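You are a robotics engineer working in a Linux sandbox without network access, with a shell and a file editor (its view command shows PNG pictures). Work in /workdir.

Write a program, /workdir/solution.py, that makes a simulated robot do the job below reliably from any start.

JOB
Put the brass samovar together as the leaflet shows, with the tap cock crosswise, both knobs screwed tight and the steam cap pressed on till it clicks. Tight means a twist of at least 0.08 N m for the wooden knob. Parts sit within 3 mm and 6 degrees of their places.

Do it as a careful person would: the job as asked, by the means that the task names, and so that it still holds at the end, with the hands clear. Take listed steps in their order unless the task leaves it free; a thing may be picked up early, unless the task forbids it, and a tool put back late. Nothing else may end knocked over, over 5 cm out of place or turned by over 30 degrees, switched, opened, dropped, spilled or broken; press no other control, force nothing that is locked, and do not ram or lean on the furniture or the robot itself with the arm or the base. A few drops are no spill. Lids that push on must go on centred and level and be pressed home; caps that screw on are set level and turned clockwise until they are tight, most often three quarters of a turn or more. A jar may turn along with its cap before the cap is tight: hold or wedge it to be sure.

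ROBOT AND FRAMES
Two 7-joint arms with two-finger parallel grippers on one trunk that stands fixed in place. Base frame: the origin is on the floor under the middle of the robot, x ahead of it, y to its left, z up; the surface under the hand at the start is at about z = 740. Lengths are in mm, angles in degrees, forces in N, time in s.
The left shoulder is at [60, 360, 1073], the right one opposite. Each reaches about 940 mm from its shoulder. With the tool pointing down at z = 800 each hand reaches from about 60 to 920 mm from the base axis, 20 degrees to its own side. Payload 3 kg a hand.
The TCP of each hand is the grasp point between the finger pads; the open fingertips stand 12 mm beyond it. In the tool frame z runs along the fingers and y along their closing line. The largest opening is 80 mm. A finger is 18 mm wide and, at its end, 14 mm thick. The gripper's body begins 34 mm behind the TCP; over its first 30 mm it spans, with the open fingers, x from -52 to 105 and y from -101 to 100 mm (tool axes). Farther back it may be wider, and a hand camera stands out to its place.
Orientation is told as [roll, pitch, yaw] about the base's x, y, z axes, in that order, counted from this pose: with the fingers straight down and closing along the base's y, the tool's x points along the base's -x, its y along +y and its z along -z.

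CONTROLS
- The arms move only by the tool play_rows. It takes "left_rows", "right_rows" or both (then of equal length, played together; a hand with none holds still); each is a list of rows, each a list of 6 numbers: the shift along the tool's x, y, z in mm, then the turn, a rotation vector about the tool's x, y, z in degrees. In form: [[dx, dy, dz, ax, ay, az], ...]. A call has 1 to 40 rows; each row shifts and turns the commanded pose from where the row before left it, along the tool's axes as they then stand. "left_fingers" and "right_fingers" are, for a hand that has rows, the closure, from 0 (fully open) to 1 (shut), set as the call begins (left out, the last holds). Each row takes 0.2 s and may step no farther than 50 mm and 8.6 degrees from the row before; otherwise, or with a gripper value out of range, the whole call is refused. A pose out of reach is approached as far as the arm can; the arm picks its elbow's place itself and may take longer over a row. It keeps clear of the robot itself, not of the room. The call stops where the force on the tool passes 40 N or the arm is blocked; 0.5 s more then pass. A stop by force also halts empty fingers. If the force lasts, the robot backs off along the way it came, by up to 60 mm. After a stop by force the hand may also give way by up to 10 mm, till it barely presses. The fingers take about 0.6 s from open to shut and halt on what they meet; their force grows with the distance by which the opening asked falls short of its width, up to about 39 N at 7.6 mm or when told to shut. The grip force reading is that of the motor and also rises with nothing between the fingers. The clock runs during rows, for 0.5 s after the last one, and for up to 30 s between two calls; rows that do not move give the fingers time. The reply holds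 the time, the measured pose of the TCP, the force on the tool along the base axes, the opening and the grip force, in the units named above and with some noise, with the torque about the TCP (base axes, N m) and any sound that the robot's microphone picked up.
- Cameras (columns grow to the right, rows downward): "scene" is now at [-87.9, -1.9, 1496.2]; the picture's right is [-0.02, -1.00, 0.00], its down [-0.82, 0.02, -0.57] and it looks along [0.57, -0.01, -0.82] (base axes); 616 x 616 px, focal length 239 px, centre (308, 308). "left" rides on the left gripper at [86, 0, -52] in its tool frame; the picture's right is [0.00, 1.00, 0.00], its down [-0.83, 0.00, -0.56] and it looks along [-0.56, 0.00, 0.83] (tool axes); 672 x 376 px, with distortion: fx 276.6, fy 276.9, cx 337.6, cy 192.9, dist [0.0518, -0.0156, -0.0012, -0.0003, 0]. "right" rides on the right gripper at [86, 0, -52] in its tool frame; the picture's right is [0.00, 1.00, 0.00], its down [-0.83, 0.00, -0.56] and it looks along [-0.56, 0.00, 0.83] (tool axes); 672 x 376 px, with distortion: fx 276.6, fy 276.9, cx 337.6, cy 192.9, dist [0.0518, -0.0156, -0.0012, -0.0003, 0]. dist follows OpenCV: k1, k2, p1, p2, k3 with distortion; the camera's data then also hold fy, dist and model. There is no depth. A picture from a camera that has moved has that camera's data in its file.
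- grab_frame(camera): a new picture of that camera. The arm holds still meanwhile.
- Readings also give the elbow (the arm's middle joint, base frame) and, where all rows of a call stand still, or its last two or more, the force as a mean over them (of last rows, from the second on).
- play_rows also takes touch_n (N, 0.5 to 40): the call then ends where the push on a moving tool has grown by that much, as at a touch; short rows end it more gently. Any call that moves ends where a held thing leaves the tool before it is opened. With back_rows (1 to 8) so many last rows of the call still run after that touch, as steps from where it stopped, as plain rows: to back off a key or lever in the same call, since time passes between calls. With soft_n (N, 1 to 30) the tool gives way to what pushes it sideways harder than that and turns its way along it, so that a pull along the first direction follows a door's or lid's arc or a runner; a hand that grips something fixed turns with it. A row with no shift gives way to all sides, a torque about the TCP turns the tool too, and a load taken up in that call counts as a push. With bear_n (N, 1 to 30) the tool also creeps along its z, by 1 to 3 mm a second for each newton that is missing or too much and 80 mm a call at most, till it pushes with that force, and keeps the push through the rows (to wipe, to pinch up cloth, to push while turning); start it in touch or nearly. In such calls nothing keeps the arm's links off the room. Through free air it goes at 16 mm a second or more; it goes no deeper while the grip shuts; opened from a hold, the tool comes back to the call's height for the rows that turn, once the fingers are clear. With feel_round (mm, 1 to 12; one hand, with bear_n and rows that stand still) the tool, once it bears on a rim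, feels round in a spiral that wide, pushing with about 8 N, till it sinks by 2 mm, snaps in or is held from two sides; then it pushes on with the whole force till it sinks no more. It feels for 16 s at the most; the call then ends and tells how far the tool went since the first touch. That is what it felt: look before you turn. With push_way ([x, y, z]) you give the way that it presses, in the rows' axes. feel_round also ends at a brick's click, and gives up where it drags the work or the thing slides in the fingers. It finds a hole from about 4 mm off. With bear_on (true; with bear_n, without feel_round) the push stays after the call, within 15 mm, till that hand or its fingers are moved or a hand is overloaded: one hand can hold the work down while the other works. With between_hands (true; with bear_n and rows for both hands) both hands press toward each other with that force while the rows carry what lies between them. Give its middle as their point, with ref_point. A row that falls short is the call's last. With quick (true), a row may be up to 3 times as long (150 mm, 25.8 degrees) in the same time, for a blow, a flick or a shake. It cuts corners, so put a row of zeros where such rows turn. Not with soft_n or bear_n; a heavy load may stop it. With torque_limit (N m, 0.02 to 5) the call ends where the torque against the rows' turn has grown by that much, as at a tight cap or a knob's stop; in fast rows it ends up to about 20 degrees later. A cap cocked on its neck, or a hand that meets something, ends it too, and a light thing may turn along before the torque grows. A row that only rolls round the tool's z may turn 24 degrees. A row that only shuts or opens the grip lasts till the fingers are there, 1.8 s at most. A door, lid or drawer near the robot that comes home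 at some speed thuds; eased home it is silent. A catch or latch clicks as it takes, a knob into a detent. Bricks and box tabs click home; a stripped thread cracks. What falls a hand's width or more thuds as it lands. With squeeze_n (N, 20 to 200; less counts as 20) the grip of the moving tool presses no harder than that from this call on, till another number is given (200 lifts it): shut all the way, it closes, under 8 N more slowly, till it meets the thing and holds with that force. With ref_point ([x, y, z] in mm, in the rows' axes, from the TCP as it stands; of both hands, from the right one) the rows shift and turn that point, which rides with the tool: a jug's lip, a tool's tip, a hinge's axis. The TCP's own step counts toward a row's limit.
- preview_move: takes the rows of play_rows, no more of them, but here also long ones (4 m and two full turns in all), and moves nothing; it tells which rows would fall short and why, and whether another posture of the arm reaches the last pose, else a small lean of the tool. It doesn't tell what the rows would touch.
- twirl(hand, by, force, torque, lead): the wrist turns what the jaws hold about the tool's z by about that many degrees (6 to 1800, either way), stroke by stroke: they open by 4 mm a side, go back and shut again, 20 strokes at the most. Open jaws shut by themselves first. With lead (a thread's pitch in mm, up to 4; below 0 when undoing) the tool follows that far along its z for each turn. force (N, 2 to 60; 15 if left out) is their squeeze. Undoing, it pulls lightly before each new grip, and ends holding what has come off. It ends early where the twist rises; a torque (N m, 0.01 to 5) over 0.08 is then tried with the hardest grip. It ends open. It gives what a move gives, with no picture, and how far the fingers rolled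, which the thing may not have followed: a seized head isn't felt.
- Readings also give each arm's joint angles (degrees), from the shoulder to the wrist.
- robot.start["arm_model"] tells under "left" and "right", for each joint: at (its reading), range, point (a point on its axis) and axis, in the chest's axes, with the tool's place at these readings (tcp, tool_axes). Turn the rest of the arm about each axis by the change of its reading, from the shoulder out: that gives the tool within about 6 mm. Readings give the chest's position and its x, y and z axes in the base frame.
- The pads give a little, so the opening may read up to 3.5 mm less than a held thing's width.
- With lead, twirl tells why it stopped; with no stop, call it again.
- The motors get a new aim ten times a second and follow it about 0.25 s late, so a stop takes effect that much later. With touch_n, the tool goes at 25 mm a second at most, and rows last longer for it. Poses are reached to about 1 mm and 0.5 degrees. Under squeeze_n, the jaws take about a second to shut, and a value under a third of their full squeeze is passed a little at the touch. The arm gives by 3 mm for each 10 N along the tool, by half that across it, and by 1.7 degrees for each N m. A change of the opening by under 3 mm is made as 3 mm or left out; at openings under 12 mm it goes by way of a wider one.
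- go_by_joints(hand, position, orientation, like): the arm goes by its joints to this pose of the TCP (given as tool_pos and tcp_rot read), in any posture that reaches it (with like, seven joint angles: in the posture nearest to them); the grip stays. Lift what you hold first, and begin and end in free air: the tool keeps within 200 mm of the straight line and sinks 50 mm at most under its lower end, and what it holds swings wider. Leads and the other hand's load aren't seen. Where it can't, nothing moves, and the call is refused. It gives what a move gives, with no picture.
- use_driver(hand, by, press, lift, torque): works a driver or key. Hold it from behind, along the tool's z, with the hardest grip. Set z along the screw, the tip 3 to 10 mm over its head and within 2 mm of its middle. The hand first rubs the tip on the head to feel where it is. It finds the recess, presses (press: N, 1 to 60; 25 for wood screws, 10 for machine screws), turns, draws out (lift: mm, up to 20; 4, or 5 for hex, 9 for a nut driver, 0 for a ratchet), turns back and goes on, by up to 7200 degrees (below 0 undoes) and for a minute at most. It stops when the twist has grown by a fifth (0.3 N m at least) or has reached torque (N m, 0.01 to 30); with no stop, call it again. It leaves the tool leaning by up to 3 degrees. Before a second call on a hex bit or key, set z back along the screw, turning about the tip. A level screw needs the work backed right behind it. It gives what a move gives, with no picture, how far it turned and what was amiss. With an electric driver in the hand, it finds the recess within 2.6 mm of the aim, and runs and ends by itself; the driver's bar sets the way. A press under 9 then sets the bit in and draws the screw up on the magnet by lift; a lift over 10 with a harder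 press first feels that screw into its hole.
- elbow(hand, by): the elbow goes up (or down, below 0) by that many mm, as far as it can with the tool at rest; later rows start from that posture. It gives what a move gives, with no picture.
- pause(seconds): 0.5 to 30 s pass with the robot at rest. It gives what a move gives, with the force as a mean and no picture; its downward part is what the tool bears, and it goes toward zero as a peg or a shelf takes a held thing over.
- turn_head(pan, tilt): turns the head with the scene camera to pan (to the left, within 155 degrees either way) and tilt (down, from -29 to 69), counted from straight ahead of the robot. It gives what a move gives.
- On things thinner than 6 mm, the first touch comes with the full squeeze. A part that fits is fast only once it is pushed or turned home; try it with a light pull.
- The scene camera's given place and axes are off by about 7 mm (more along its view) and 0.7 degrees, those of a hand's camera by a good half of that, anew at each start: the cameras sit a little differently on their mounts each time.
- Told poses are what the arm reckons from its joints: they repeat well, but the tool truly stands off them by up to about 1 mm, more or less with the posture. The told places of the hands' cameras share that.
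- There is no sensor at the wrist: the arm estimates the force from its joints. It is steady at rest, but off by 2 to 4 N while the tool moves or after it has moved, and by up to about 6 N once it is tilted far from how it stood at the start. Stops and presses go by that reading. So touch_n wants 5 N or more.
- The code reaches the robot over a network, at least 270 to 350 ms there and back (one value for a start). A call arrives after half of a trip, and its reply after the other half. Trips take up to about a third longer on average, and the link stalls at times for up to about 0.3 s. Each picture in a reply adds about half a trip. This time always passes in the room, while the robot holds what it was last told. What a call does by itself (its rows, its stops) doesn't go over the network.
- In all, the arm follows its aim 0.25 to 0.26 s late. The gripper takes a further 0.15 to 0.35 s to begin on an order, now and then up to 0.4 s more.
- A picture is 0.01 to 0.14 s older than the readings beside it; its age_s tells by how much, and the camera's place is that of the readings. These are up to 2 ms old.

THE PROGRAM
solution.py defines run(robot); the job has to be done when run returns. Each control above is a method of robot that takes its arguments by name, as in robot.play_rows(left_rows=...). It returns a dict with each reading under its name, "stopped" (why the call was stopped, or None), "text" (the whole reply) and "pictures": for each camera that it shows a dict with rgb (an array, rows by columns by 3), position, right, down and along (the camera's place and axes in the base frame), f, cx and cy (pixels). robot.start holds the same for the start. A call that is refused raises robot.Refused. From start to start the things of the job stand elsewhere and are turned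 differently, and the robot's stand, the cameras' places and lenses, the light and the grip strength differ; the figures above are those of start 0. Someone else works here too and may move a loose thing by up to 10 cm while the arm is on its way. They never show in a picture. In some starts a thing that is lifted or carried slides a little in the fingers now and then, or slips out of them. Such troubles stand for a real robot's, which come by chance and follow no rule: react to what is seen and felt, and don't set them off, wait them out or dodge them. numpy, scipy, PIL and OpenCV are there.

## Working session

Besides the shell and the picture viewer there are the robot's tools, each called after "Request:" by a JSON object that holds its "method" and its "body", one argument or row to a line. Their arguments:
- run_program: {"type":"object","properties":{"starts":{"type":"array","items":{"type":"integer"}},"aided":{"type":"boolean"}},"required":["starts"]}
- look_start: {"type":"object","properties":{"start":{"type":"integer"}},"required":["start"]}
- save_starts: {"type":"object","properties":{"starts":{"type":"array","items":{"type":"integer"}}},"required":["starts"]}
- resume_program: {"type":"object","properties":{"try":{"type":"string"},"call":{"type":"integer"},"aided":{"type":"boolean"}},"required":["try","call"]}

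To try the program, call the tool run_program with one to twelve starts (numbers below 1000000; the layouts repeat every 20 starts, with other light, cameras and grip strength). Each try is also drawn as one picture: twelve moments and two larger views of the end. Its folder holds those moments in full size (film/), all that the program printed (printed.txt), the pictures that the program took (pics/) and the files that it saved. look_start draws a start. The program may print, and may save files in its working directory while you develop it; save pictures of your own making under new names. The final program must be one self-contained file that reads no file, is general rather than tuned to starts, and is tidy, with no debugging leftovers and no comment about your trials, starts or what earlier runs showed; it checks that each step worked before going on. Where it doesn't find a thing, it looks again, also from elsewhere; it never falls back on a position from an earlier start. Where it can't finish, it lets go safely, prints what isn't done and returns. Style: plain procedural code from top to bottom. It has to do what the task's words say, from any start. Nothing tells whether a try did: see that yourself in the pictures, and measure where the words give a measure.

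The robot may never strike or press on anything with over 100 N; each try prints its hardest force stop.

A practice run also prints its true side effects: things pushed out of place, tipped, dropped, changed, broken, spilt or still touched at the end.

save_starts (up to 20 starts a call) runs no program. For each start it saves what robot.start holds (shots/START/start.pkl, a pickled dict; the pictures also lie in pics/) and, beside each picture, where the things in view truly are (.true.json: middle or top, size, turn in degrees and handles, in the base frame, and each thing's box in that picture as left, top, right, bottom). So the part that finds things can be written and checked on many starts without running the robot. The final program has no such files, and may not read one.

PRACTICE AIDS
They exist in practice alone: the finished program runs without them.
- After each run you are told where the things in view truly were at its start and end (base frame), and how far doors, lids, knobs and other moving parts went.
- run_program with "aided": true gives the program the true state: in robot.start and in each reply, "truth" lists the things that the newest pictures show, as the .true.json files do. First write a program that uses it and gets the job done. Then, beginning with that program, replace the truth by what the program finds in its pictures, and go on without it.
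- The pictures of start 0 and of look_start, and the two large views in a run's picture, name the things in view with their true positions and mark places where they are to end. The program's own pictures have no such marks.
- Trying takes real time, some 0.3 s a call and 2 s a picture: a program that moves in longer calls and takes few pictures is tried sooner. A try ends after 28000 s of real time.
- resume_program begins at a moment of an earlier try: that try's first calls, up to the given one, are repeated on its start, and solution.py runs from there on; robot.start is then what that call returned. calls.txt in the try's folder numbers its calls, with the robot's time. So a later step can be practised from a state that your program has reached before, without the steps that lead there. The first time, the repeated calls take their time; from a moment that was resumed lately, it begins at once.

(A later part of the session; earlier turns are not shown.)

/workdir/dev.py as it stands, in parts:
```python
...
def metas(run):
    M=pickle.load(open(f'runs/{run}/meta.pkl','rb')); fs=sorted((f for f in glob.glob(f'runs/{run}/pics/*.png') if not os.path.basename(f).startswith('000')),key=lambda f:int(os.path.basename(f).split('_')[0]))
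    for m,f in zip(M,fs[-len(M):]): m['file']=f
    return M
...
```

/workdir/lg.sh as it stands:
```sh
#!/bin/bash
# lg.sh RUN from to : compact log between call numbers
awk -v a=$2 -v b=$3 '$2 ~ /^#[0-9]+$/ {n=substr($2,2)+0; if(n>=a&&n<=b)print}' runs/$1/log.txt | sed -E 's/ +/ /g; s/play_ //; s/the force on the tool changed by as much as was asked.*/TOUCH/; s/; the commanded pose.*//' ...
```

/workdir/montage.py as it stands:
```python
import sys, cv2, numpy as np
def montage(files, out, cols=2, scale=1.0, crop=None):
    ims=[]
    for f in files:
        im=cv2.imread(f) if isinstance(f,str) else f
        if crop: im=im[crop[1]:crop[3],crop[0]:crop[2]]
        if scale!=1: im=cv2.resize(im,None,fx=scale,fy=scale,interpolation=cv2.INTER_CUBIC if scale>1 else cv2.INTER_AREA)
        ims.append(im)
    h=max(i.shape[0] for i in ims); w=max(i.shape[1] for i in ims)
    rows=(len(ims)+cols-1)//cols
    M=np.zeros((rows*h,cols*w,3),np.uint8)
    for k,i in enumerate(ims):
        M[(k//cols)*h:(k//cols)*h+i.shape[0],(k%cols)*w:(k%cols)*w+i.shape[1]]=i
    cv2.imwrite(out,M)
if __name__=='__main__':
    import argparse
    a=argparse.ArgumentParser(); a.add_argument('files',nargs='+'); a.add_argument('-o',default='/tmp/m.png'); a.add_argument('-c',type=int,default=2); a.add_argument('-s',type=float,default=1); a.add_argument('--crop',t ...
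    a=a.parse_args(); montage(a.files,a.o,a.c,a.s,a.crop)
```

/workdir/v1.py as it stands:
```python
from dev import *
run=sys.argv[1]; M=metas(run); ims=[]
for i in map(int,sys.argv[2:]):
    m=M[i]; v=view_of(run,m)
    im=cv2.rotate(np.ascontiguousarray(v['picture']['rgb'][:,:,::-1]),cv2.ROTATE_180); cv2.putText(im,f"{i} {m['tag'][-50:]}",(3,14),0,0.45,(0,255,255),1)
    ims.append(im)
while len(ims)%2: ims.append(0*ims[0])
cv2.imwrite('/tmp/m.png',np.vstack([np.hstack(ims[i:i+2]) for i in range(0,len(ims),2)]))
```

```bash
cd /workdir; ./lg.sh 024_start141 66 78 200; echo; grep -n "passed its limit" runs/024_start131/log.txt | head -1 | cut -c1-50; ./lg.sh 024_start131 118 150 220 | grep -v refine | grep -E -B14 -m1 "passed its"
```

```text
 170 #66 snap 23 right
 173 #67 . r 6 {'right_fingers': 0.0} <429.7 -419.7 1074.9 y-179.9 l9.9> F [0.1 0.6 0.9] o 80.1 j [0, -8, -5] -8 
 173 #68 snap 24 right
 175 #69 . r 5 {'right_fingers': 0.0} <429.8 -520.3 1079.8 y179.9 l0.0> F [-0.7 0.9 0.8] o 80.1 j [-4, -18, -16] -23 
 175 #69 >identify boiler [8] {} arr(225, 390)
 175 #69 refine 6 boiler 0.65 <595.3 438.0 740.4 y-90.1 l0.0> d[ 0.4 -0.3 0.4]
 175 #69 refine 6 boiler 0.54 <595.3 438.0 740.4 y89.7 l0.0> d[ 0.4 -0.4 0.4]
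 175 #69 <identify <595.3 438.0 740.0 y-90.1 l0.0>
 175 #69 >identify lid [8] {boiler:<595.3 438.0 740.0 y-90.1 l0.0>} arr(225, 390)
 175 #69 refine 6 lid 0.68 <639.6 -92.3 739.6 y0.0 l0.0> d[-0.1 -0.3 -0.4]
 175 #69 <identify <639.6 -92.3 740.0 y0.0 l0.0>
 175 #69 >identify foot [8] {boiler:<595.3 438.0 740.0 y-90.1 l0.0> lid:<639.6 -92.3 740.0 y0.0 l0.0>} arr(225, 390)
 175 #69 refine 6 foot 0.94 <683.1 185.5 739.9 y0.0 l0.0> d[-1.3 -1.1 -0.1]
 175 #69 <identify <683.1 185.5 740.0 y0.0 l0.0>
 175 #69 >identify teapot [8] {..} arr(225, 390)
 175 #69 refine 6 teapot 0.25 <583.3 -325.8 739.7 y130.2 l0.0> d[-1.3 -0.1 -0.3]
 175 #69 refine 6 teapot 0.25 <582.8 -326.0 741.0 y-49.5 l0.0> d[-1.8 -0.3 1. ]
 175 #69 refine 6 teapot 0.73 <581.2 -354.4 758.6 y152.0 l57.0> d[ 4. 0.2 -0.3]
 175 #69 refine 6 teapot 0.25 <586.4 -294.0 757.8 y-33.0 l57.0> d[-1.3 1.3 -1.2]
 175 #69 refine 6 teapot 0.37 <589.5 -294.7 758.1 y13.9 l57.0> d[ 2.1 -0.2 -0.8]
 175 #69 refine 6 teapot 0.45 <583.1 -354.2 757.6 y-152.6 l57.0> d[ 6.1 -0.4 -1.3]
 175 #69 refine 6 teapot 0.24 <993.9 652.5 794.4 y-53.6 l62.0> d[-0.9 0.7 -0. ]
 175 #69 refine 6 teapot 0.12 <937.3 673.7 794.9 y128.8 l62.0> d[2. 0.3 0.5]
 175 #69 refine 6 teapot 0.36 <579.5 -293.0 793.9 y-48.8 l62.0> d[ 0.3 -0.1 -0.6]
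 175 #69 refine 6 teapot 0.23 <585.7 -355.2 790.9 y130.0 l62.0> d[-4.5 0.2 -3.5]
 175 #69 <identify <581.2 -354.4 758.9 y152.0 l57.0>
 175 #69 >identify block [8] {..} arr(225, 390)
 175 #69 refine 6 block 0.79 <430.1 499.9 741.2 y-1.9 l0.0> d[-0.2 -1.2 1.2]
 175 #69 <identify <430.1 499.9 740.0 y-1.9 l0.0>
 175 #69 >identify crown [8] {..} arr(225, 390)
 175 #69 refine 6 crown 0.84 <404.9 -228.3 740.1 y0.0 l0.0> d[-1.1 1.4 0.1]
 175 #69 refine 6 crown 0.56 <404.9 -228.4 781.9 y0.9 l0.0> d[-1. 1.3 2.3]
 175 #69 refine 6 crown 0.58 <404.9 -228.3 781.8 y-138.4 l0.0> d[-1.1 1.3 2. ]
 175 #69 refine 6 crown 0.87 <404.9 -228.4 740.1 y140.0 l0.0> d[-1.1 1.3 -0.1]
 175 #69 <identify <404.9 -228.4 740.0 y140.0 l0.0>
 175 #69 >identify grate [8] {..} arr(225, 390)
 175 #69 refine 6 grate 0.94 <408.9 247.2 739.8 y0.0 l0.0> d[-1.1 -0.8 -0.2]
 175 #69 <identify <408.9 247.2 740.0 y0.0 l0.0>
 175 #69 >identify teapot lid [8] {..} arr(225, 390)
 175 #69 refine 6 teapot lid 0.84 <473.8 -93.8 740.5 y0.0 l0.0> d[0.4 0.4 0.5]
 175 #69 <identify <473.8 -93.8 740.0 y0.0 l0.0>
 175 #69 >identify cock [8] {..} arr(225, 390)
 175 #69 refine 6 cock 0.81 <559.8 208.0 740.5 y67.7 l0.0> d[ 0. -0. 0.5]
 175 #69 <identify <559.8 208.0 740.0 y67.7 l0.0>
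 175 #69 >identify knob 2 [8] {..} arr(225, 390)
 175 #69 refine 6 knob 2 0.89 <491.5 103.8 751.5 y-19.0 l88.0> d[0.4 0.8 0.3]
 175 #69 refine 6 knob 2 0.33 <458.4 115.6 751.1 y156.4 l88.0> d[-0.5 0.8 -0. ]
 175 #69 refine 6 knob 2 0.84 <562.1 104.0 751.2 y-55.5 l88.0> d[ 0.6 0.4 -0. ]
 175 #69 refine 6 knob 2 0.46 <544.8 133.4 751.6 y113.3 l88.0> d[0.5 0.2 0.4]
 175 #69 refine 6 knob 2 0.78 <491.3 103.9 747.2 y161.4 l79.5> d[0.5 0.7 0.2]
 175 #69 refine 6 knob 2 0.36 <459.1 115.2 746.1 y-15.5 l79.5> d[-0. 0.6 -1. ]
 175 #69 refine 6 knob 2 0.80 <562.3 103.8 747.7 y125.3 l79.5> d[1.2 1. 0.7]
 175 #69 refine 6 knob 2 0.39 <543.2 132.9 746.6 y-63.1 l79.5> d[-1. 0.9 -0.4]
 175 #69 refine 6 knob 2 0.46 <438.1 420.9 773.1 y-160.0 l0.0> d[-0.7 -1.6 -1.2]
 175 #69 <identify <491.5 103.8 751.2 y-19.0 l88.0>
 175 #69 >identify knob 1 [8] {..} arr(225, 390)
 175 #69 refine 6 knob 1 0.84 <562.1 104.0 751.2 y-55.5 l88.0> d[ 0.6 0.4 -0. ]
 175 #69 refine 6 knob 1 0.46 <544.8 133.4 751.6 y113.3 l88.0> d[0.5 0.2 0.4]
 175 #69 refine 6 knob 1 0.80 <562.3 103.8 747.7 y125.3 l79.5> d[1.2 1. 0.7]
 175 #69 refine 6 knob 1 0.39 <543.2 132.9 746.6 y-63.1 l79.5> d[-1. 0.9 -0.4]
 175 #69 refine 6 knob 1 0.81 <562.3 103.8 747.7 y125.3 l79.5> d[-0.8 3.5 0.6]
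 175 #69 refine 6 knob 1 0.35 <543.1 132.9 746.7 y-62.7 l79.5> d[-3.1 3.4 -0.3]
 175 #69 refine 6 knob 1 0.46 <438.1 420.9 773.1 y-160.0 l0.0> d[-0.7 -1.6 -1.2]
 175 #69 <identify <562.1 104.0 751.2 y-55.5 l88.0>
 175 #69 >identify cap [8] {..} arr(225, 390)
 175 #69 refine 6 cap 0.40 <438.6 422.5 740.2 y-0.1 l0.0> d[0.9 0.2 0.2]
 175 #69 refine 6 cap 0.68 <431.0 425.6 749.2 y-22.3 l90.0> d[0.4 0.5 1.2]
 175 #69 refine 6 cap 0.56 <447.6 419.3 748.8 y158.9 l90.0> d[-4.6 2. 0.8]
 175 #69 <identify <431.0 425.6 748.0 y-22.3 l90.0>
 175 #69 >rearrange teapot
 175 #69 >locate right teapot
 208 #70 . r 18 {'right_fingers': 0.0} <582.4 -324.4 898.4 y-86.1 l0.1> F [-1. -0.1 0.1] o 80.1 j [18, -14, -93] -90 
 208 #71 snap 25 right
 214 #72 . r 24 {'right_fingers': 0.0} <582.1 -324.0 898.8 y93.8 l0.4> F [-0.9 0.1 0.5] o 80.1 j [43, -38, 80] 90 
 214 #73 snap 26 right
 214 #73 >identify teapot (view view) {..} arr(225, 390) <581.2 -354.4 758.9 y152.0 l57.0>
 214 #73 refine 2 teapot 0.16 <583.7 -324.3 741.6 y-59.2 l0.0> d[-0.8 0.8 1.6]
 214 #73 refine 2 teapot 0.14 <583.1 -324.2 741.4 y122.3 l0.0> d[-1.5 0.9 1.4]
 214 #73 refine 2 teapot 0.51 <580.0 -353.5 758.0 y151.2 l57.0> d[ 2.8 0.5 -0.9]
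 214 #73 refine 2 teapot 0.20 <584.7 -293.6 756.7 y-30.8 l57.0> d[-3. 1.1 -2.3]
 214 #73 refine 2 teapot 0.36 <582.7 -353.4 758.6 y-152.7 l57.0> d[ 5.5 0.6 -0.3]
 214 #73 refine 2 teapot 0.20 <585.9 -293.7 756.9 y19.2 l57.0> d[-1.8 1. -2. ]
 214 #73 refine 2 teapot 0.49 <580.4 -353.6 758.2 y151.6 l57.0> d[-0.7 0.8 -0.7]
 214 #73 <identify <580.4 -353.6 758.9 y151.6 l57.0>
 214 #73 >pick right teapot <0.0 0.0 -1.5 y-21.5 l90.0> 47.60
 214 #73 >grasp right teapot <0.0 0.0 -1.5 y-21.5 l90.0> 47.60
 225 #74 . r 26 {'right_fingers': 0.24249999999999994} <580.4 -354.3 812.9 y-92.3 l32.9> F [ 1. -1.3 1.3] o 61.0 j [4, -10, -140] -138 
 225 #75 snap 27 right
 225 #75 refine 1 teapot 0.03 <580.2 -353.7 759.3 y151.6 l57.0> d[-0.2 -0. 0.4]
 225 #75 !TROUBLE the teapot is no longer where it was seen
 225 #75 !TROUBLE the teapot is no longer where it was seen
 225 #75 !TROUBLE the teapot is no longer where it was seen
 225 #75 >let_go
 228 #76 . pause r 0 {'seconds': 1.5} <580.3 -354.2 813.1 y-92.3 l32.9> F [ 0.7 -1.1 1.2] o 61.0 j [4, -10, -140] -138 
 230 #77 . r 7 <579.3 -384.1 859.3 y-92.3 l32.9> F [ 1.3 -1.1 0.5] o 61.0 j [2, -13, -137] -134 
 234 #78 . r 19 {'right_fingers': 0.0} <430.0 -520.2 1080.3 y179.8 l0.1> F [0.1 1.3 1.2] o 80.1 j [-14, -9, -20] -23 
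 234 #78 >take_stock

589:   410 #128       . play_ r 24 {'right_fingers
 367 #123 >identify knob 1 [8] {..} arr(225, 390)
 367 #123 <identify <616.6 -313.0 751.2 y-2.7 l88.0>
 367 #123 >identify cap [8] {..} arr(225, 390)
 367 #123 <identify <472.5 -249.4 748.0 y154.3 l90.0>
 367 #123 >rearrange teapot
 367 #123 >locate right teapot
 393 #124 . r 17 {'right_fingers': 0.0} <494.1 -416.6 898.5 y-97.4 l0.3> F [-0.5 1.2 0.6] o 80.0 j [-22, 14, -91] -90 
 393 #125 snap 47 right
 399 #126 . r 24 {'right_fingers': 0.0} <494.1 -416.5 899.0 y82.5 l0.2> F [0.5 1.8 0.3] o 80.0 j [-21, 14, 90] 90 
 399 #127 snap 48 right
 399 #127 >identify teapot (view view) {..} arr(225, 390) <481.6 -444.4 758.9 y-177.9 l57.0>
 399 #127 <identify <482.0 -443.9 758.9 y-177.9 l57.0>
 399 #127 >pick right teapot <0.0 0.0 -1.5 y-158.5 l90.0> 47.60
 399 #127 >grasp right teapot <0.0 0.0 -1.5 y-158.5 l90.0> 47.60
 410 #128 . r 24 {'right_fingers': 0.24249999999999994} <482.6 -445.6 826.2 y-114.0 l32.9> F [-0.1 2.8 2.8] o 60.9 j [-27, 9, -141] -143 {'stopped': 'stopped in row 24 (right hand): the force on the tool passed its limit
```

```bash
cd /workdir; ./lg.sh 024_start131 128 133 220 | grep -v refine;  python3 - <<'E'
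from dev import *
M=metas('024_start131'); print([(i,m['n'],m['tag'][-20:]) for i,m in enumerate(M) if 'grasp' in m['tag']])
E
python3 v1.py 024_start141 25 27; cp /tmp/m.png /tmp/a.png; python3 v1.py 024_start131 47 48;  python3 -c "
import cv2,numpy as np
cv2.imwrite('/tmp/m.png',np.vstack([cv2.imread('/tmp/a.png'),cv2.imread('/tmp/m.png')]))"; ls runs/024_start131/film
```

```text
 410 #128 . r 24 {'right_fingers': 0.24249999999999994} <482.6 -445.6 826.2 y-114.0 l32.9> F [-0.1 2.8 2.8] o 60.9 j [-27, 9, -141] -143 {'stopped': 'stopped in row 24 (right hand): the force on the tool passed its limit
 410 #128 !TROUBLE the right hand was stopped on its way (stopped in row 24 (right hand): the force on the tool passed its limit at 59 N (the readings are from after the stop)
 410 #128 !TROUBLE the right hand was stopped on its way (stopped in row 24 (right hand): the force on the tool passed its limit at 59 N (the readings are from after the stop)
 410 #128 !TROUBLE the right hand was stopped on its way (stopped in row 24 (right hand): the force on the tool passed its limit at 59 N (the readings are from after the stop)
 410 #128 >let_go
 412 #129 . pause r 0 {'seconds': 1.5} <482.8 -445.8 826.0 y-114.0 l32.9> F [-0.3 2. 3. ] o 60.9 j [-27, 9, -141] -143 {'stops so far': '1, the hardest at 59 N'} 
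 414 #130 . r 7 <471.1 -473.1 871.8 y-114.1 l32.9> F [0. 2.7 1.7] o 60.9 j [-30, 6, -135] -136 {'stops so far': '1, the hardest at 59 N'} 
 419 #131 . r 16 {'right_fingers': 0.0} <429.9 -520.6 1079.2 y180.0 l0.4> F [0.5 0.4 1.7] o 80.0 j [-49, 23, -34] -24 {'stops so far': '1, the hardest at 59 N'} 
 419 #131 >take_stock
 422 #132 . l 12 {'left_fingers': 0.0} <428.6 129.7 1074.8 y179.9 l10.0> F [ 0.5 -0.9 0.5] o 80.0 j [6, 22, 23] 29 {'stops so far': '1, the hardest at 59 N'} 
 422 #133 snap 49 left
[(16, 40, 't/grasp:right,teapot'), (27, 76, 't/grasp:right,teapot'), (38, 103, 't/grasp:right,teapot'), (69, 183, 't/grasp:right,teapot'), (80, 211, '2/grasp:right,knob 2')]
00_0s.png
01_24s.png
02_76s.png
03_109s.png
04_141s.png
05_167s.png
06_241s.png
07_309s.png
08_393s.png
09_510s.png
10_599s.png
11_761s.png
```

View /tmp/m.png

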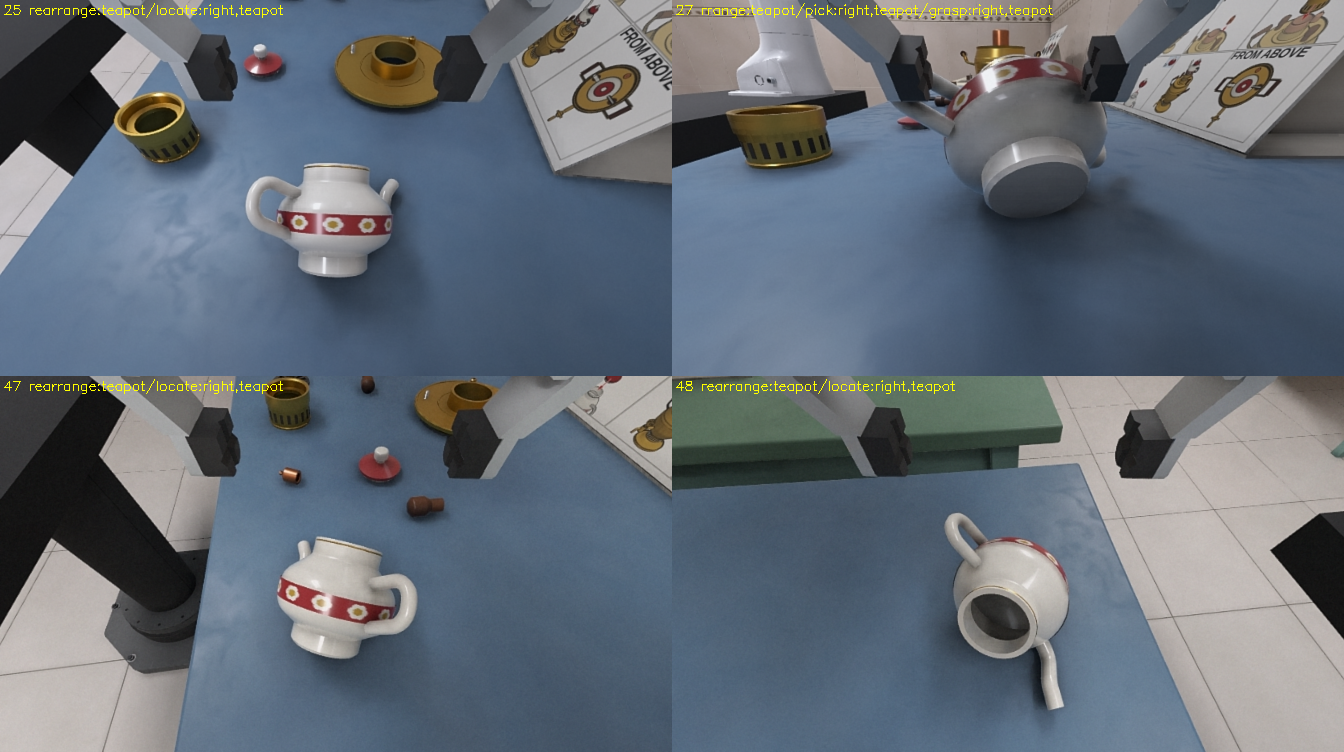

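```bash
cd /workdir && ls && wc -l src/*.py && cat src/d_plan.py
```

```text
build.py
cal1.py
cal4.pkl
core.py
dev.py
drops.py
e1.py
e10.py
e2.py
e3.py
e4.py
e5.py
e6.py
e7.py
e8.py
e9.py
ed.py
lg.sh
lib.py
lib2.py
log.txt
montage.py
pics
prof.py
runs
shots
solution.py
src
src_c4
src_c5
src_c6
src_c7
start0
t.py
t1.py
t10.py
t11.py
t12.py
t13.py
t14.py
t15.py
t16.py
t17.py
t18.py
t19.py
t2.py
t20.py
t21.py
t22.py
t23.py
t3.py
t4.py
t5.py
t6.py
t7.py
t8.py
t9.py
tail.py
tests.py
tests2.py
v1.py
view1.py
view2.py
vis.py
   97 src/a_base.py
  139 src/b_parts.py
  305 src/b_vision.py
  203 src/c_motion.py
  321 src/d_plan.py
  252 src/e_look.py
  384 src/f_task.py
 1701 total


# ---------------------------------------------------------------- what is in the way

def standing(*without):
    """The poses of the parts that are in no hand."""
    return {part: pose for part, pose in POSE.items() if part not in without and part not in dict(HELD.values())}


def update(part, pose):
    """Note a part's pose; what is fitted on it goes along."""
    for other in FITTED:
        if SEATS[other][0] == part and other in POSE:
            update(other, pose @ inverse(POSE[part]) @ POSE[other])
    POSE[part] = pose


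def points_of(part):
    return np.vstack([shape['points'] for shape in SHAPES[kind(part)]])


def middle_of(part, pose):
    return apply(pose, (0, 0, points_of(part)[:, 2].max() / 2))


def size_of(part, pose):
    """How far a part reaches out sideways from its middle."""
    return length((apply(pose, points_of(part)) - middle_of(part, pose))[:, :2]).max()


def cylinders_of(part, pose):
    rows = []
    for shape in SHAPES[kind(part)]:
        points = apply(pose, shape['points'])
        (x, y), radius = cv2.minEnclosingCircle(points[:, :2].astype(np.float32))
        rows.append((x, y, radius, points[:, 2].max()))
    return np.array(rows)


def obstacles(*without):
    return np.vstack([ROOM['clutter']] + [cylinders_of(*item) for item in standing(*without).items()])


def map_clutter(views):
    """Cylinders for what else stands on the table. The wide thing is the leaflet, which leans back."""
    share, weight = ground_map(views, [free_pixels(view, POSE) for view in views], 'table', 0)
    covered = ((share * weight < 0.5) & (weight > 0.5) & ROOM['top']).astype(np.uint8)
    covered = cv2.morphologyEx(covered, cv2.MORPH_OPEN, np.ones((9, 9), np.uint8))
    _, labels, stats, _ = cv2.connectedComponentsWithStats(covered)
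    leaning = np.minimum(5.7 * np.cumsum(covered, axis=0), 275)
    tops = TABLE + np.where(stats[labels, cv2.CC_STAT_WIDTH] > 60, leaning, 180)
    cylinders = np.dstack([GROUND[..., :2], np.full(tops.shape, 11), tops])
    return cylinders[::4, ::4][covered[::4, ::4] > 0]


def inland(points):
    """How far points are from the table's edge."""
    cells = (np.reshape(points, (-1, 3))[:, :2] - GROUND[0, 0, :2]) / 4
    return 4 * sample(ROOM['inland'], cells[:, ::-1])


def room_round(balls, cylinders):
    return min(gap(balls, cylinders), (balls[:, 2] - balls[:, 3]).min() - TABLE)


def clearance(hand, tool, cylinders):
    """The room round an arm and what it holds."""
    balls = [arm_balls(hand, tool), finger_balls(tool, reading(hand, 'opening') if hand in HELD else 80)]
    if hand in HELD:
        part, hold = HELD[hand]
        balls.append(balls_at(apply(tool @ hold, points_of(part)[::3]), 12))
    return room_round(np.vstack(balls), cylinders)


def cruise(hand, goal, width=None):
    """Go to a pose through free air, no higher than it takes to clear everything."""
    cylinders, step = obstacles(), 25 if hand in HELD else 45
    for height in np.arange(max(tool_of(hand)[2, 3], goal[2, 3]), 1250, 20):
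        poses = route(hand, goal, height, step)
        if all(clearance(hand, pose, cylinders) > 14 for pose in poses if pose[2, 3] > height - 2):
            break
    else:
        raise Trouble(f'there is no clear way for the {hand} hand')
    stopped = follow(hand, poses, step + 3, width=width)
    if stopped:
        raise Trouble(f'the {hand} hand was stopped on its way ({stopped})')


def untwist(hand):
    """Turn an upper arm that has wound itself round back. Where it stands upright, that hardly moves the tool."""
    outward = 23 * SIDE[hand]
    cruise(hand, from_polar(hand, (outward, 565, 1080, 0, 0, outward)))
    for distance, height in ((505, 1140), (565, 1140), (470, 1160), (620, 1160), (505, 1180)):
        goal = from_polar(hand, (outward, distance, height, 0, 0, outward))
        if abs(reading(hand, 'joint angles')[2]) > 30:
            with suppress(LINK['robot'].Refused):
                call('go_by_joints', hand=hand, position=goal[:3, 3].tolist(), orientation=[0, 0, outward],
                     like=[-23, 0, 0, 110, 0, 70, 0])
    AIM.pop(hand)


def travel(hand, goal, width=None):
    """Cruise to a pose, starting and ending in the elbow-up posture that the plans count on."""
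    if abs(reading(hand, 'joint angles')[2]) > 70:
        untwist(hand)
    cruise(hand, goal, width)
    sag = posture(hand, goal)[1][2] - reading(hand, 'elbow')[2]
    if sag > 25:
        call('elbow', hand=hand, by=float(sag))
    if miss(hand, goal) > 4:
        settle(hand, goal)


def parking(hand):
    return tool_at((430, 520 * SIDE[hand], 1080))


def park(hand):
    if miss(hand, parking(hand)) > 20:
        travel(hand, parking(hand), None if hand in HELD else 80)


# ---------------------------------------------------------------- choosing grips and places

def side_grip(rest, height, yaw, tilt):
    """The tool pose on a lying part, at some height of its axis, with the fingertips off the table."""
    point = apply(rest, (0, 0, height))
    tool = tool_at(point, yaw, tilt) @ shift(z=min(0, point[2] - 13.3 - abs(tilt) / 8))
    return inverse(rest) @ tool


def grips(part, pose, final):
    """Ways to take a part, for fitting it (final) or just moving it: cost, tool pose on it, width."""
    name, rest, tilts = kind(part), rest_of(part, pose), (0, -10, 10, -20, 20)
    if rest[2, 2] < -0.7:
        return [(abs(tilt) / 2, side_grip(rest, -1.5, yaw, tilt), SIDE_GRIPS[name][0][1])
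                for yaw in range(0, 360, 15) for tilt in ([50] if final else tilts)]
    if lies(part, pose):
        (end, thin), (middle, thick), long = SIDE_GRIPS[name]
        if final or middle is None:
            return [(0, side_grip(rest, end, 0, -np.degrees(np.arcsin(rest[2, 2]))), thin)]
        return [(abs(tilt) / 2 + abs(skew) + 12 * bool(yaw % 180), side_grip(rest, middle, yaw + skew, tilt),
                 long if yaw % 180 else thick)
                for yaw in range(0, 360, 90 if long else 180) for skew in (0, -15, 15)
                for tilt in (*tilts, -30, 30, -45, 45)]
    height, width = GRIPS[name]
    yaws = {'cock': (0, 180), 'teapot': (-40, -20, 0, 20, 40, 140, 160, 180, 200, 220)}.get(name, range(0, 360, 15))
    if name == 'cock':
        tilts = [-25] if final else [*tilts, -25]
    elif final and name in ('knob', 'cap'):
        tilts = [0]
    elif name == 'lid' and 'knob 1' in FITTED:
        yaws = [yaw for yaw in yaws if 30 <= yaw % 90 <= 60]
    # The heavy tap is least likely to tip the boiler in the fingers if they close along it.
    return [(abs(tilt) / 2 + (name == 'boiler') * abs(yaw % 180 - 90) / 12,
             tool_at((0, 0, height + (name != 'cock') * abs(tilt) / 10), yaw, tilt), width)
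            for yaw in yaws for tilt in tilts]


def opening_for(width):
    return min(80, width + 13)


def strain(hand, tool, width, cylinders, finger_cylinders):
    """What a tool pose costs in lack of room and reach; inf if the arm cannot take it."""
    if not (in_reach(hand, tool) and in_reach(hand, raised(tool, 55))):
        return np.inf
    room = min(room_round(arm_balls(hand, tool), cylinders) + 2, gap(finger_balls(tool, width), finger_cylinders))
    reach, roll = stretch(hand, tool), posture(hand, tool)[3]
    if room < 2.5:
        return np.inf
    return max(0, 22 - room) + max(0, abs(roll) - 70) / 12 + max(0, reach - 650, 280 - reach) / 5


def plan(part, options, goals, hands=HANDS, support=None):
    """The cheapest way to take a part to one of the goals: hand, grip, width and goal, or None.

    Each goal comes with a cost of its own; a goal of None stands for the other hand.
    """
    cylinders, beside = obstacles(part), obstacles(part, support)
    best, choice = np.inf, None
    for hand in hands:
        costs = [cost + strain(hand, POSE[part] @ grip, opening_for(width), cylinders, beside)
                 for cost, grip, width in options]
        for index in np.argsort(costs):
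            _, grip, width = options[index]
            for extra, goal in goals:
                total = costs[index] + extra
                if total < best - 0.5 and goal is not None:
                    total += strain(hand, goal @ grip, opening_for(width), cylinders, beside)
                    total += length(rotation_of(inverse(POSE[part]) @ goal)) / 60
                if total < best - 0.5:
                    best, choice = total, (hand, grip, width, goal)
    return choice


def spins(part, seat):
    """The poses, each with a cost, in which a part may go on its seat."""
    if part == 'boiler':
        return [(abs(yaw), shift(*seat[:3, 3]) @ turn(z=bearing(ROOM['site'][:3, 0]) + yaw)) for yaw in (0, -12, 12)]
    yaws = {'lid': [0], 'teapot': [0], 'cock': (0, 180)}.get(part, range(0, 360, 15))
    return [(0, seat @ turn(z=yaw)) for yaw in yaws]


def tower_on(site):
    return cylinders_of('boiler', raised(site, SEATS['boiler'][1][2]))


def ease_of_taking(part, pose, hands, cylinders):
    """The least strain with which a part that allows only one or two grips can be taken for fitting."""
    options = grips(part, pose, True)
    if len(options) > 2:
        return 0
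    return min(strain(hand, pose @ grip, opening_for(width), cylinders, cylinders)
               for hand in hands for _, grip, width in options)


def spare_places(part, hand, rest):
    """Free places for a part on the table where a hand works with ease, each with a cost."""
    spots = GROUND[::5, ::5].reshape(-1, 3)
    around = np.vstack([obstacles(part), tower_on(ROOM['site'])])
    cylinders = np.vstack([around, tower_on(ROOM['site']) + (0, 0, 75, 0)])
    size = size_of(part, rest)
    free = (length(spots[:, None, :2] - cylinders[:, :2]) - cylinders[:, 2]).min(1) - size
    away = spots - shoulder(hand)
    costs = (np.maximum(0, 100 - free) + np.maximum(0, np.abs(length(away[:, :2]) - 500) - 90)
             + np.maximum(0, 150 - inland(spots)) / 3 + length((spots - POSE[part][:3, 3])[:, :2]) / 15) / 3
    costs[(free < 20) | (inland(spots) < size + 55) | (np.abs(spots[:, 1]) > 470)] = np.inf
    places = []
    for _ in range(5):
        index = costs.argmin()
        for yaw in range(0, 360, 30):
            place = resting(rest, *spots[index, :2], yaw)
            places.append((costs[index] + 2 * ease_of_taking(part, place, [hand], around), place))
        costs[length(spots - spots[index]) < 70] = np.inf
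    return places


def loose():
    """The parts that may be moved about on the table."""
    return standing('foot', 'block', *FITTED)


def elbow_room(part, tower):
    """How much room is to spare between the samovar's site and the hand that is to take a part."""
    needed = 100 if lies(part, POSE[part]) or part == 'cock' else 85
    return gap(balls_at(middle_of(part, POSE[part]), needed), tower) + 35 * (part == 'grate')


def in_the_way(site):
    """The parts that would be hard to take with the samovar on a site."""
    tower = tower_on(site)
    return [part for part, pose in loose().items() if part != 'boiler'
            and (elbow_room(part, tower) < 0 or ease_of_taking(part, pose, HANDS, tower) == np.inf)]


def site_cost(site, slack):
    """What speaks against building the samovar on a site."""
    spot, fixed, tower = site[:3, 3], obstacles(*SEATS, 'foot'), tower_on(site)
    if (max(length((spot - shoulder(hand))[:2]) for hand in HANDS) > 690 + slack or inland(spot) < 90 - slack
            or gap(balls_at(spot, 90 - slack), np.vstack([fixed, cylinders_of('boiler', POSE['boiler'])])) < 0
            or gap(balls_at(spot + (0, 0, 170), 150 - slack), fixed) < 0):
        return np.inf
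    at_tap = site @ tool_at((122.5, 0, 132), 180, -25)
    rooms = [elbow_room(part, tower) for part in loose() if part != 'boiler']
    return (sum(min(250, strain(hand, at_tap, 50, fixed, fixed) / 3) for hand in HANDS)
            + sum(100 if room < 0 else max(0, 40 - room) / 3 for room in rooms))


def choose_site():
    """The best site that both arms reach; the foot's own place is preferred."""
    here = POSE['foot'][:3, 3]
    best = (np.inf, None)
    for spot in [here, *block(np.arange(440, 661, 20), np.arange(-120, 121, 20), [TABLE])]:
        for tap in (180, 150, 210, 120, 240):
            site = shift(*spot[:2], TABLE) @ turn(z=tap)
            cost = site_cost(site, 12 if spot is here else 0)
            if cost == np.inf:
                break
            cost += abs(tap - 180) / 10 + (0 if spot is here else 70 + abs(spot[0] - 560) / 20 + abs(spot[1]) / 15)
            best = min(best, (cost, site), key=lambda option: option[0])
    if best[1] is None:
        raise Trouble('there is no room to build the samovar')
    return best[1]


def plan_move(part, hands):
    """A way to take a part to a free place; one that lies goes to the other hand, if its lower end is free."""
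    pose = POSE[part]
    choice = lies(part, pose) and plan(part, grips(part, pose, True), [(0, None)], hands)
    for hand in hands:
        choice = choice or plan(part, grips(part, pose, False), spare_places(part, hand, rest_of(part, pose)), [hand])
    return choice


def plan_fitting(part, seat, hands):
    return plan(part, grips(part, POSE[part], True), spins(part, seat), hands, SEATS[part][0])


def meeting(giver, part, grip):
    """The part's pose for a handover, low over the table where both arms have room, and the taker's grip."""
    cylinders, taker = obstacles(part) + (0, 0, 10, 10), OTHER[giver]
    take = tool_at((0, 0, GRIPS[kind(part)][0]), 180 + bearing(grip[:3, 2]), -25 if part == 'cock' else 0)
    tilt = -np.degrees(np.arccos(grip[:3, 2] @ take[:3, 2])) / 2
    slopes = {yaw: tool_at((0, 0, 0), yaw - 90 * SIDE[giver], tilt) @ inverse(grip) for yaw in (0, -25, 25)}
    spots = block(np.arange(380, 701, 40), np.arange(-280, 281, 40), np.arange(820, 1100, 30))
    costs = ((spots[:, 2] - 820) / 4 + np.maximum(0, 170 - inland(spots)) / 2 + np.abs(spots[:, 1]) / 50
             + np.maximum(0, 130 - length((spots - POSE['foot'][:3, 3])[:, :2])))
    best = (np.inf, None)
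    for index in costs.argsort():
        for yaw, slope in slopes.items():
            pose, cost = shift(*spots[index]) @ slope, costs[index] + abs(yaw) / 5
            back = pose @ shift(z=75) @ take
            for hand, tool in ((giver, pose @ grip), (taker, pose @ take), (taker, back @ shift(z=-45)),
                               (taker, back @ turn(z=80 * SIDE[giver]))):
                if cost < best[0]:
                    cost += strain(hand, tool, 45, cylinders, cylinders)
            best = min(best, (cost, pose), key=lambda option: option[0])
    if best[1] is None:
        raise Trouble('there is no room for a handover')
    return best[1], take
```

```bash
cd /workdir && cat src/f_task.py
```

```text
# ---------------------------------------------------------------- taking and setting down

def squeeze(hand, part, pose, grip, width):
    """Shut the fingers on a part, farther back if they jam on its shoulder, and check that they have it."""
    for _ in range(3):
        settle(hand, pose @ grip)
        jammed = play(hand, [STILL] * 2, 0)['stopped']
        if not jammed and -5 < reading(hand, 'opening') - width < 4:
            HELD[hand] = (part, inverse(grip))
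            return
        play(hand, [STILL] * 2, opening_for(width))
        if not jammed:
            break
        grip = grip @ shift(z=-1.5)
    FITTED.discard(part)
    raise Trouble(f'the {hand} hand did not get the {part}')


def grasp(hand, part, grip, width):
    """Take hold of a part; for a loose one, after a last look that it is still there."""
    tool = POSE[part] @ grip
    travel(hand, raised(tool, 55), opening_for(width))
    if part not in FITTED:
        poses, shares = refine(standing(), {part: (1, 1, 1, 0, 0, 0)}, [snap(hand)], (3, 2))
        if shares[part] < 0.15 or length((poses[part] - POSE[part])[:2, 3]) > 2.5:
            raise Trouble(f'the {part} is no longer where it was seen')
    move(hand, raised(tool, 4), 5, touch_n=8)
    squeeze(hand, part, POSE[part], grip, width)


def pick(hand, part, grip, width):
    grasp(hand, part, grip, width)
    FITTED.discard(part)
    FAST.discard(part)
    move(hand, raised(tool_of(hand), 25), 10)


def tool_for(hand, pose):
    """The tool pose that brings what a hand holds to a pose."""
    return pose @ inverse(HELD[hand][1])


def release(hand):
    """Open the fingers and draw them away upward."""
    del HELD[hand]
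    tool = tool_of(hand)
    play(hand, [STILL] * 2, opening_for(reading(hand, 'opening')))
    slide(hand, raised(tool, 45), 15)


def lower(hand, goal, touch=6):
    """Let a held part sink till it touches; gives how far above its goal that was."""
    tool = tool_for(hand, goal)
    slide(hand, raised(tool, -6), 2, touch_n=touch)
    if reading(hand, 'opening') < 6:
        raise Trouble(f'the {HELD[hand][0]} has slipped from the {hand} hand')
    return tool_of(hand)[2, 3] - tool[2, 3]


def set_down(hand, place, slid=9):
    """Set a held part down; it may touch as much too early as it can have slid in the fingers."""
    part = HELD[hand][0]
    travel(hand, tool_for(hand, raised(place, 35)))
    if lower(hand, place) > slid:
        ROOM['clutter'] = np.vstack([ROOM['clutter'], cylinders_of(part, place)])
        raise Trouble(f'something is in the way under the {part}')
    release(hand)
    update(part, place)


def set_aside(hand, slid=9):
    """Set what a hand holds down on a free place."""
    part, hold = HELD[hand]
    rest = UPRIGHT if hold[2, 2] < -0.8 else rest_of(part, POSE[part])
    cylinders, width = obstacles(), opening_for(reading(hand, 'opening'))
    places = [(cost + strain(hand, tool_for(hand, place), width, cylinders, cylinders), place)
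              for cost, place in spare_places(part, hand, rest)]
    cost, place = min(places, key=lambda option: option[0])
    if cost == np.inf:
        raise Trouble(f'there is no free place for the {part}')
    set_down(hand, place, slid)


def hand_over(giver):
    """Pass a part that is held by its lower end to the other hand, which takes it by its upper end."""
    taker, (part, hold) = OTHER[giver], HELD[giver]
    pose, take = meeting(giver, part, inverse(hold))
    width, views = GRIPS[kind(part)][1], []
    travel(giver, tool_for(giver, pose))
    pose = tool_of(giver) @ hold
    back = pose @ shift(z=75) @ take
    travel(taker, back @ shift(z=-45), max(45, opening_for(width)))
    for tool in (back @ turn(z=80 * SIDE[giver]), back):
        move(taker, tool, 30)
        views.append(snap(taker))
        views[-1]['fingers'] += [(shape, tool_of(giver)) for shape in finger_pieces(reading(giver, 'opening'))]
    if reading(giver, 'opening') < 6:
        raise Trouble(f'the {part} has slipped from the {giver} hand')
    poses, shares = refine({part: pose}, {part: (2.5, 2.5, 2.5, 0.5, 0.5, 0.5)}, views, (10, 6, 4, 2.5, 2))
    if shares[part] > 0.25:
        pose = poses[part]
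    move(taker, pose @ shift(z=30) @ take, 15, width=opening_for(width))
    move(taker, pose @ take, 4, touch_n=8)
    squeeze(taker, part, pose, take, width)
    del HELD[giver]
    POSE[part] = pose
    play(giver, [STILL] * 2, min(80, max(width, reading(giver, 'opening')) + 17))
    slide(giver, tool_of(giver) @ shift(z=-70), 15)
    move(taker, tool_of(taker) @ shift(z=-25), 15)
    park(giver)


def rearrange(wanted):
    """Carry a part to a free place and stand it up there. If it is hemmed in, a neighbour goes instead."""
    spot = middle_of(wanted, POSE[wanted])
    apart = {part: length((middle_of(part, pose) - spot)[:2]) - size_of(part, pose) for part, pose in loose().items()}
    for part in sorted(apart, key=apart.get):
        choice = apart[part] < 130 and plan_move(part, hands_for(POSE[part]))
        if not choice:
            continue
        hand = choice[0]
        locate(hand, part)
        choice = plan_move(part, [hand])
        if choice:
            _, grip, width, place = choice
            pick(hand, part, grip, width)
            if place is None:
                hand_over(hand)
                set_aside(OTHER[hand])
            else:
                set_down(hand, place)
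            return


# ---------------------------------------------------------------- fitting

PROBES = [(0, 0)] + [(radius * np.cos(angle), radius * np.sin(angle))
                     for radius, count in ((1.2, 6), (2.4, 10), (3.6, 14))
                     for angle in np.linspace(0, 2 * np.pi, count, endpoint=False)]


def hover(hand, goal, height):
    travel(hand, tool_for(hand, raised(goal, height + 30)))
    move(hand, tool_for(hand, raised(goal, height)), 4, touch_n=7)


def insert(hand, part, goal):
    """Lower a part onto its seat, feeling round where it meets a rim. The lid's last rim is 6 mm high."""
    height = SEATS[part][2] + 6
    home = 4.5 if part in ('lid', 'crown') else min(0.75 * SEATS[part][2], 9.5)
    hover(hand, goal, height)
    for x, y in PROBES:
        aim = shift(x, y) @ goal
        settle(hand, tool_for(hand, raised(aim, height)))
        height = lower(hand, aim, 8 if part == 'cap' else 6)
        if height < -4.5:
            raise Trouble(f'there is nothing under the {part}')
        if height < home:
            return
        height += 3
        move(hand, tool_for(hand, raised(aim, height)), 5)
    raise Trouble(f'the {part} does not go into its place')


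def insert_cock(hand, goal):
    """The boiler tips under a push on its tap too light to feel, so the camera watches whether the tap gives."""
    hover(hand, goal, 27)
    for offset in (0, -1.8, 1.8, -3.6, 3.6, -5.4, 5.4):
        tool = tool_for(hand, goal @ shift(x=offset))
        settle(hand, raised(tool, 27))
        at_rest = spout_end(hand)
        if at_rest is None:
            raise Trouble('the tap is not to be seen')
        for height in (16.5, 9):
            move(hand, raised(tool, height), 2)
            end = spout_end(hand)
            if end is None or end < at_rest - 2.7:
                break
        else:
            move(hand, raised(tool, 1.2), 2)
            return
        move(hand, raised(tool, 27), 3)
    raise Trouble('the cock does not go into the tap')


def screw_tight(hand):
    """Twirl a knob down, back on the stud's axis after each turn; tells whether it got tight."""
    axis = tool_of(hand)
    for _ in range(10):
        stopped = call('twirl', hand=hand, by=360, force=15, torque=0.13, lead=0.8)['stopped']
        if 'torque asked' in str(stopped):
            return True
        if reading(hand, 'opening') < 6:
            break
        settle(hand, tool_at((*axis[:2, 3], tool_of(hand)[2, 3]), bearing(-tool_of(hand)[:3, 0])))
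    return False


def press(hand, forces):
    """Push down ever harder till there is a click, then take the push off again; tells whether it clicked."""
    for force in forces:
        if 'snap' not in LINK['heard']:
            play(hand, [STILL] * 10, bear_n=force)
    for _ in range(3):
        push = reading(hand, 'wrist_force')[2]
        if push > 4:
            slide(hand, raised(tool_of(hand), 0.3 * (push - 2)), 3)
    return 'snap' in LINK['heard']


def press_cap(hand):
    """Press the cap on in the grip or, if it takes more than the grip holds, with the shut fingertips."""
    tool = tool_of(hand)
    if press(hand, (12, 20)):
        return True
    play(hand, [STILL] * 2, opening_for(reading(hand, 'opening')))
    slide(hand, raised(tool, 22), 10)
    play(hand, [STILL] * 2, 0)
    slide(hand, raised(tool, 22) @ shift(y=5), 5)
    return press(hand, (8, 16, 24, 30))


def fasten(hand, part, goal):
    """Make a part that is in its place fast in the way it takes, and let go of it."""
    FITTED.add(part)
    update(part, goal)
    if screw_tight(hand) if kind(part) == 'knob' else part != 'cap' or press_cap(hand):
        FAST.add(part)
    release(hand)


def put_in(hand, part, goal):
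    LINK['heard'] = ''
    if part == 'cock':
        insert_cock(hand, goal)
    else:
        insert(hand, part, goal)
    fasten(hand, part, goal)


def take_for_fitting(part):
    """Get a part from the table into a hand that can fit it: gives the hand and the part's goal."""
    for _ in range(5):
        choice = not lies(part, POSE[part]) and plan_fitting(part, seat_of(part), HANDS)
        if not choice:
            rearrange(part)
            continue
        hand = choice[0]
        seat = find_seat(hand, part)
        locate(hand, part)
        choice = not lies(part, POSE[part]) and plan_fitting(part, seat, [hand])
        if choice:
            _, grip, width, goal = choice
            pick(hand, part, grip, width)
            return hand, goal
    raise Trouble(f'there is no way to take the {part}')


def put_right(hand, part):
    """Check a part on the samovar; one that is loose, turned or askew is taken hold of again and put right."""
    for tries_left in (2, 1, 0):
        fast = part in FAST or kind(part) not in ('grate', 'knob', 'cap')
        seated, straight = (fast, True) if part == 'grate' else inspect(hand, part)
        if fast and seated and straight:
            FAULTY.discard(part)
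            return
        choice = tries_left and plan_fitting(part, seat_of(part), HANDS)
        if not choice:
            break
        hand, grip, width, goal = choice
        park(OTHER[hand])
        if SEATS[part][0] == 'lid':
            grasp(hand, part, grip, width)
            fasten(hand, part, POSE[part])
        elif seated:
            grasp(hand, part, grip, width)
            follow(hand, [tool_for(hand, raised(pose, 1.5)) for pose in (POSE[part], goal)], 1)
            move(hand, tool_for(hand, goal), 1)
            fasten(hand, part, goal)
        else:
            pick(hand, part, grip, width)
            put_in(hand, part, goal)
    FAULTY.add(part)


def fit(part):
    """Fit a part, unless it is on already, and check it."""
    if part not in POSE:
        raise Trouble(f'the {part} is not to be found')
    hand = hands_for(seat_of(part))[0]
    if part not in FITTED:
        hand, goal = take_for_fitting(part)
        put_in(hand, part, goal)
    put_right(hand, part)
    if SEATS[part][0] == 'lid':
        SHAPES['lid'] += [piece(shape['colour'], shape['points'] + SEATS[part][1]) for shape in SHAPES[kind(part)]]
        del POSE[part]


# ---------------------------------------------------------------- the job

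def prepare_site():
    """Stand the foot where both arms reach it, with room all round."""
    def choose(hands):
        choice = plan('foot', grips('foot', POSE['foot'], True), spins('foot', ROOM['site']), hands)
        if not choice:
            raise Trouble('the foot cannot be taken where it is')
        return choice

    ROOM['site'] = choose_site()
    for part in 2 * in_the_way(ROOM['site']):
        if part in in_the_way(ROOM['site']):
            rearrange(part)
    if length((ROOM['site'] - POSE['foot'])[:2, 3]) > 5:
        hand = choose(HANDS)[0]
        locate(hand, 'foot')
        _, grip, width, place = choose([hand])
        pick(hand, 'foot', grip, width)
        set_down(hand, place)


def assemble():
    """Go on with the leaflet from where the work stands."""
    for part in {'foot', 'boiler'} - set(POSE):
        raise Trouble(f'the {part} is not to be found')
    if 'boiler' not in FITTED:
        prepare_site()
    while STEPS:
        fit(STEPS[0])
        del STEPS[0]


def note_drop(hand):
    """A part that has slipped out right over its seat counts as being on it, till a look tells otherwise."""
    part, hold = HELD.pop(hand)
    pose = tool_of(hand) @ hold
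    if part == STEPS[0] and length((pose - seat_of(part))[:2, 3]) < 15:
        FITTED.add(part)
        update(part, shift(*seat_of(part)[:3, 3]) @ turn(z=bearing(pose[:3, 0])))


def let_go():
    """Get both hands free and clear, setting down what they hold."""
    call('pause', seconds=1.5)
    for hand in sorted(HANDS, key=lambda hand: hand in HELD):
        if hand in HELD and reading(hand, 'opening') < 6:
            note_drop(hand)
        if hand in HELD and HELD[hand][0] in FITTED:
            release(hand)
        elif tool_of(hand)[2, 3] < 1060:
            slide(hand, raised(tool_of(hand), 55) if hand in HELD else tool_of(hand) @ shift(z=-55), 10)
    for hand in list(HELD):
        park(OTHER[hand])
        set_aside(hand, 27)
    for hand in HANDS:
        park(hand)


def run(robot):
    LINK.update(robot=robot, readings=robot.start, heard='')
    ROOM['clutter'] = np.zeros((0, 4))
    # Screwing and pressing can turn the lid and the cock, so these two are checked again.
    STEPS[:] = ['grate', 'boiler', 'cock', 'lid', 'knob 1', 'knob 2', 'cap', 'lid', 'cock',
                'crown', 'teapot', 'teapot lid', 'cock']
    troubles = []
    while STEPS and len(troubles) < 24:
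        try:
            if troubles:
                let_go()
            take_stock()
            assemble()
        except (Trouble, robot.Refused) as trouble:
            print(trouble)
            troubles.append(str(trouble))
            if troubles[-5:].count(str(trouble)) == 5:
                break
    try:
        let_go()
    except (Trouble, robot.Refused) as trouble:
        print(trouble)
    undone = [part for part in SEATS if part in STEPS or part in FAULTY]
    print('not done: ' + ', '.join(undone) if undone else 'the samovar is put together')
```

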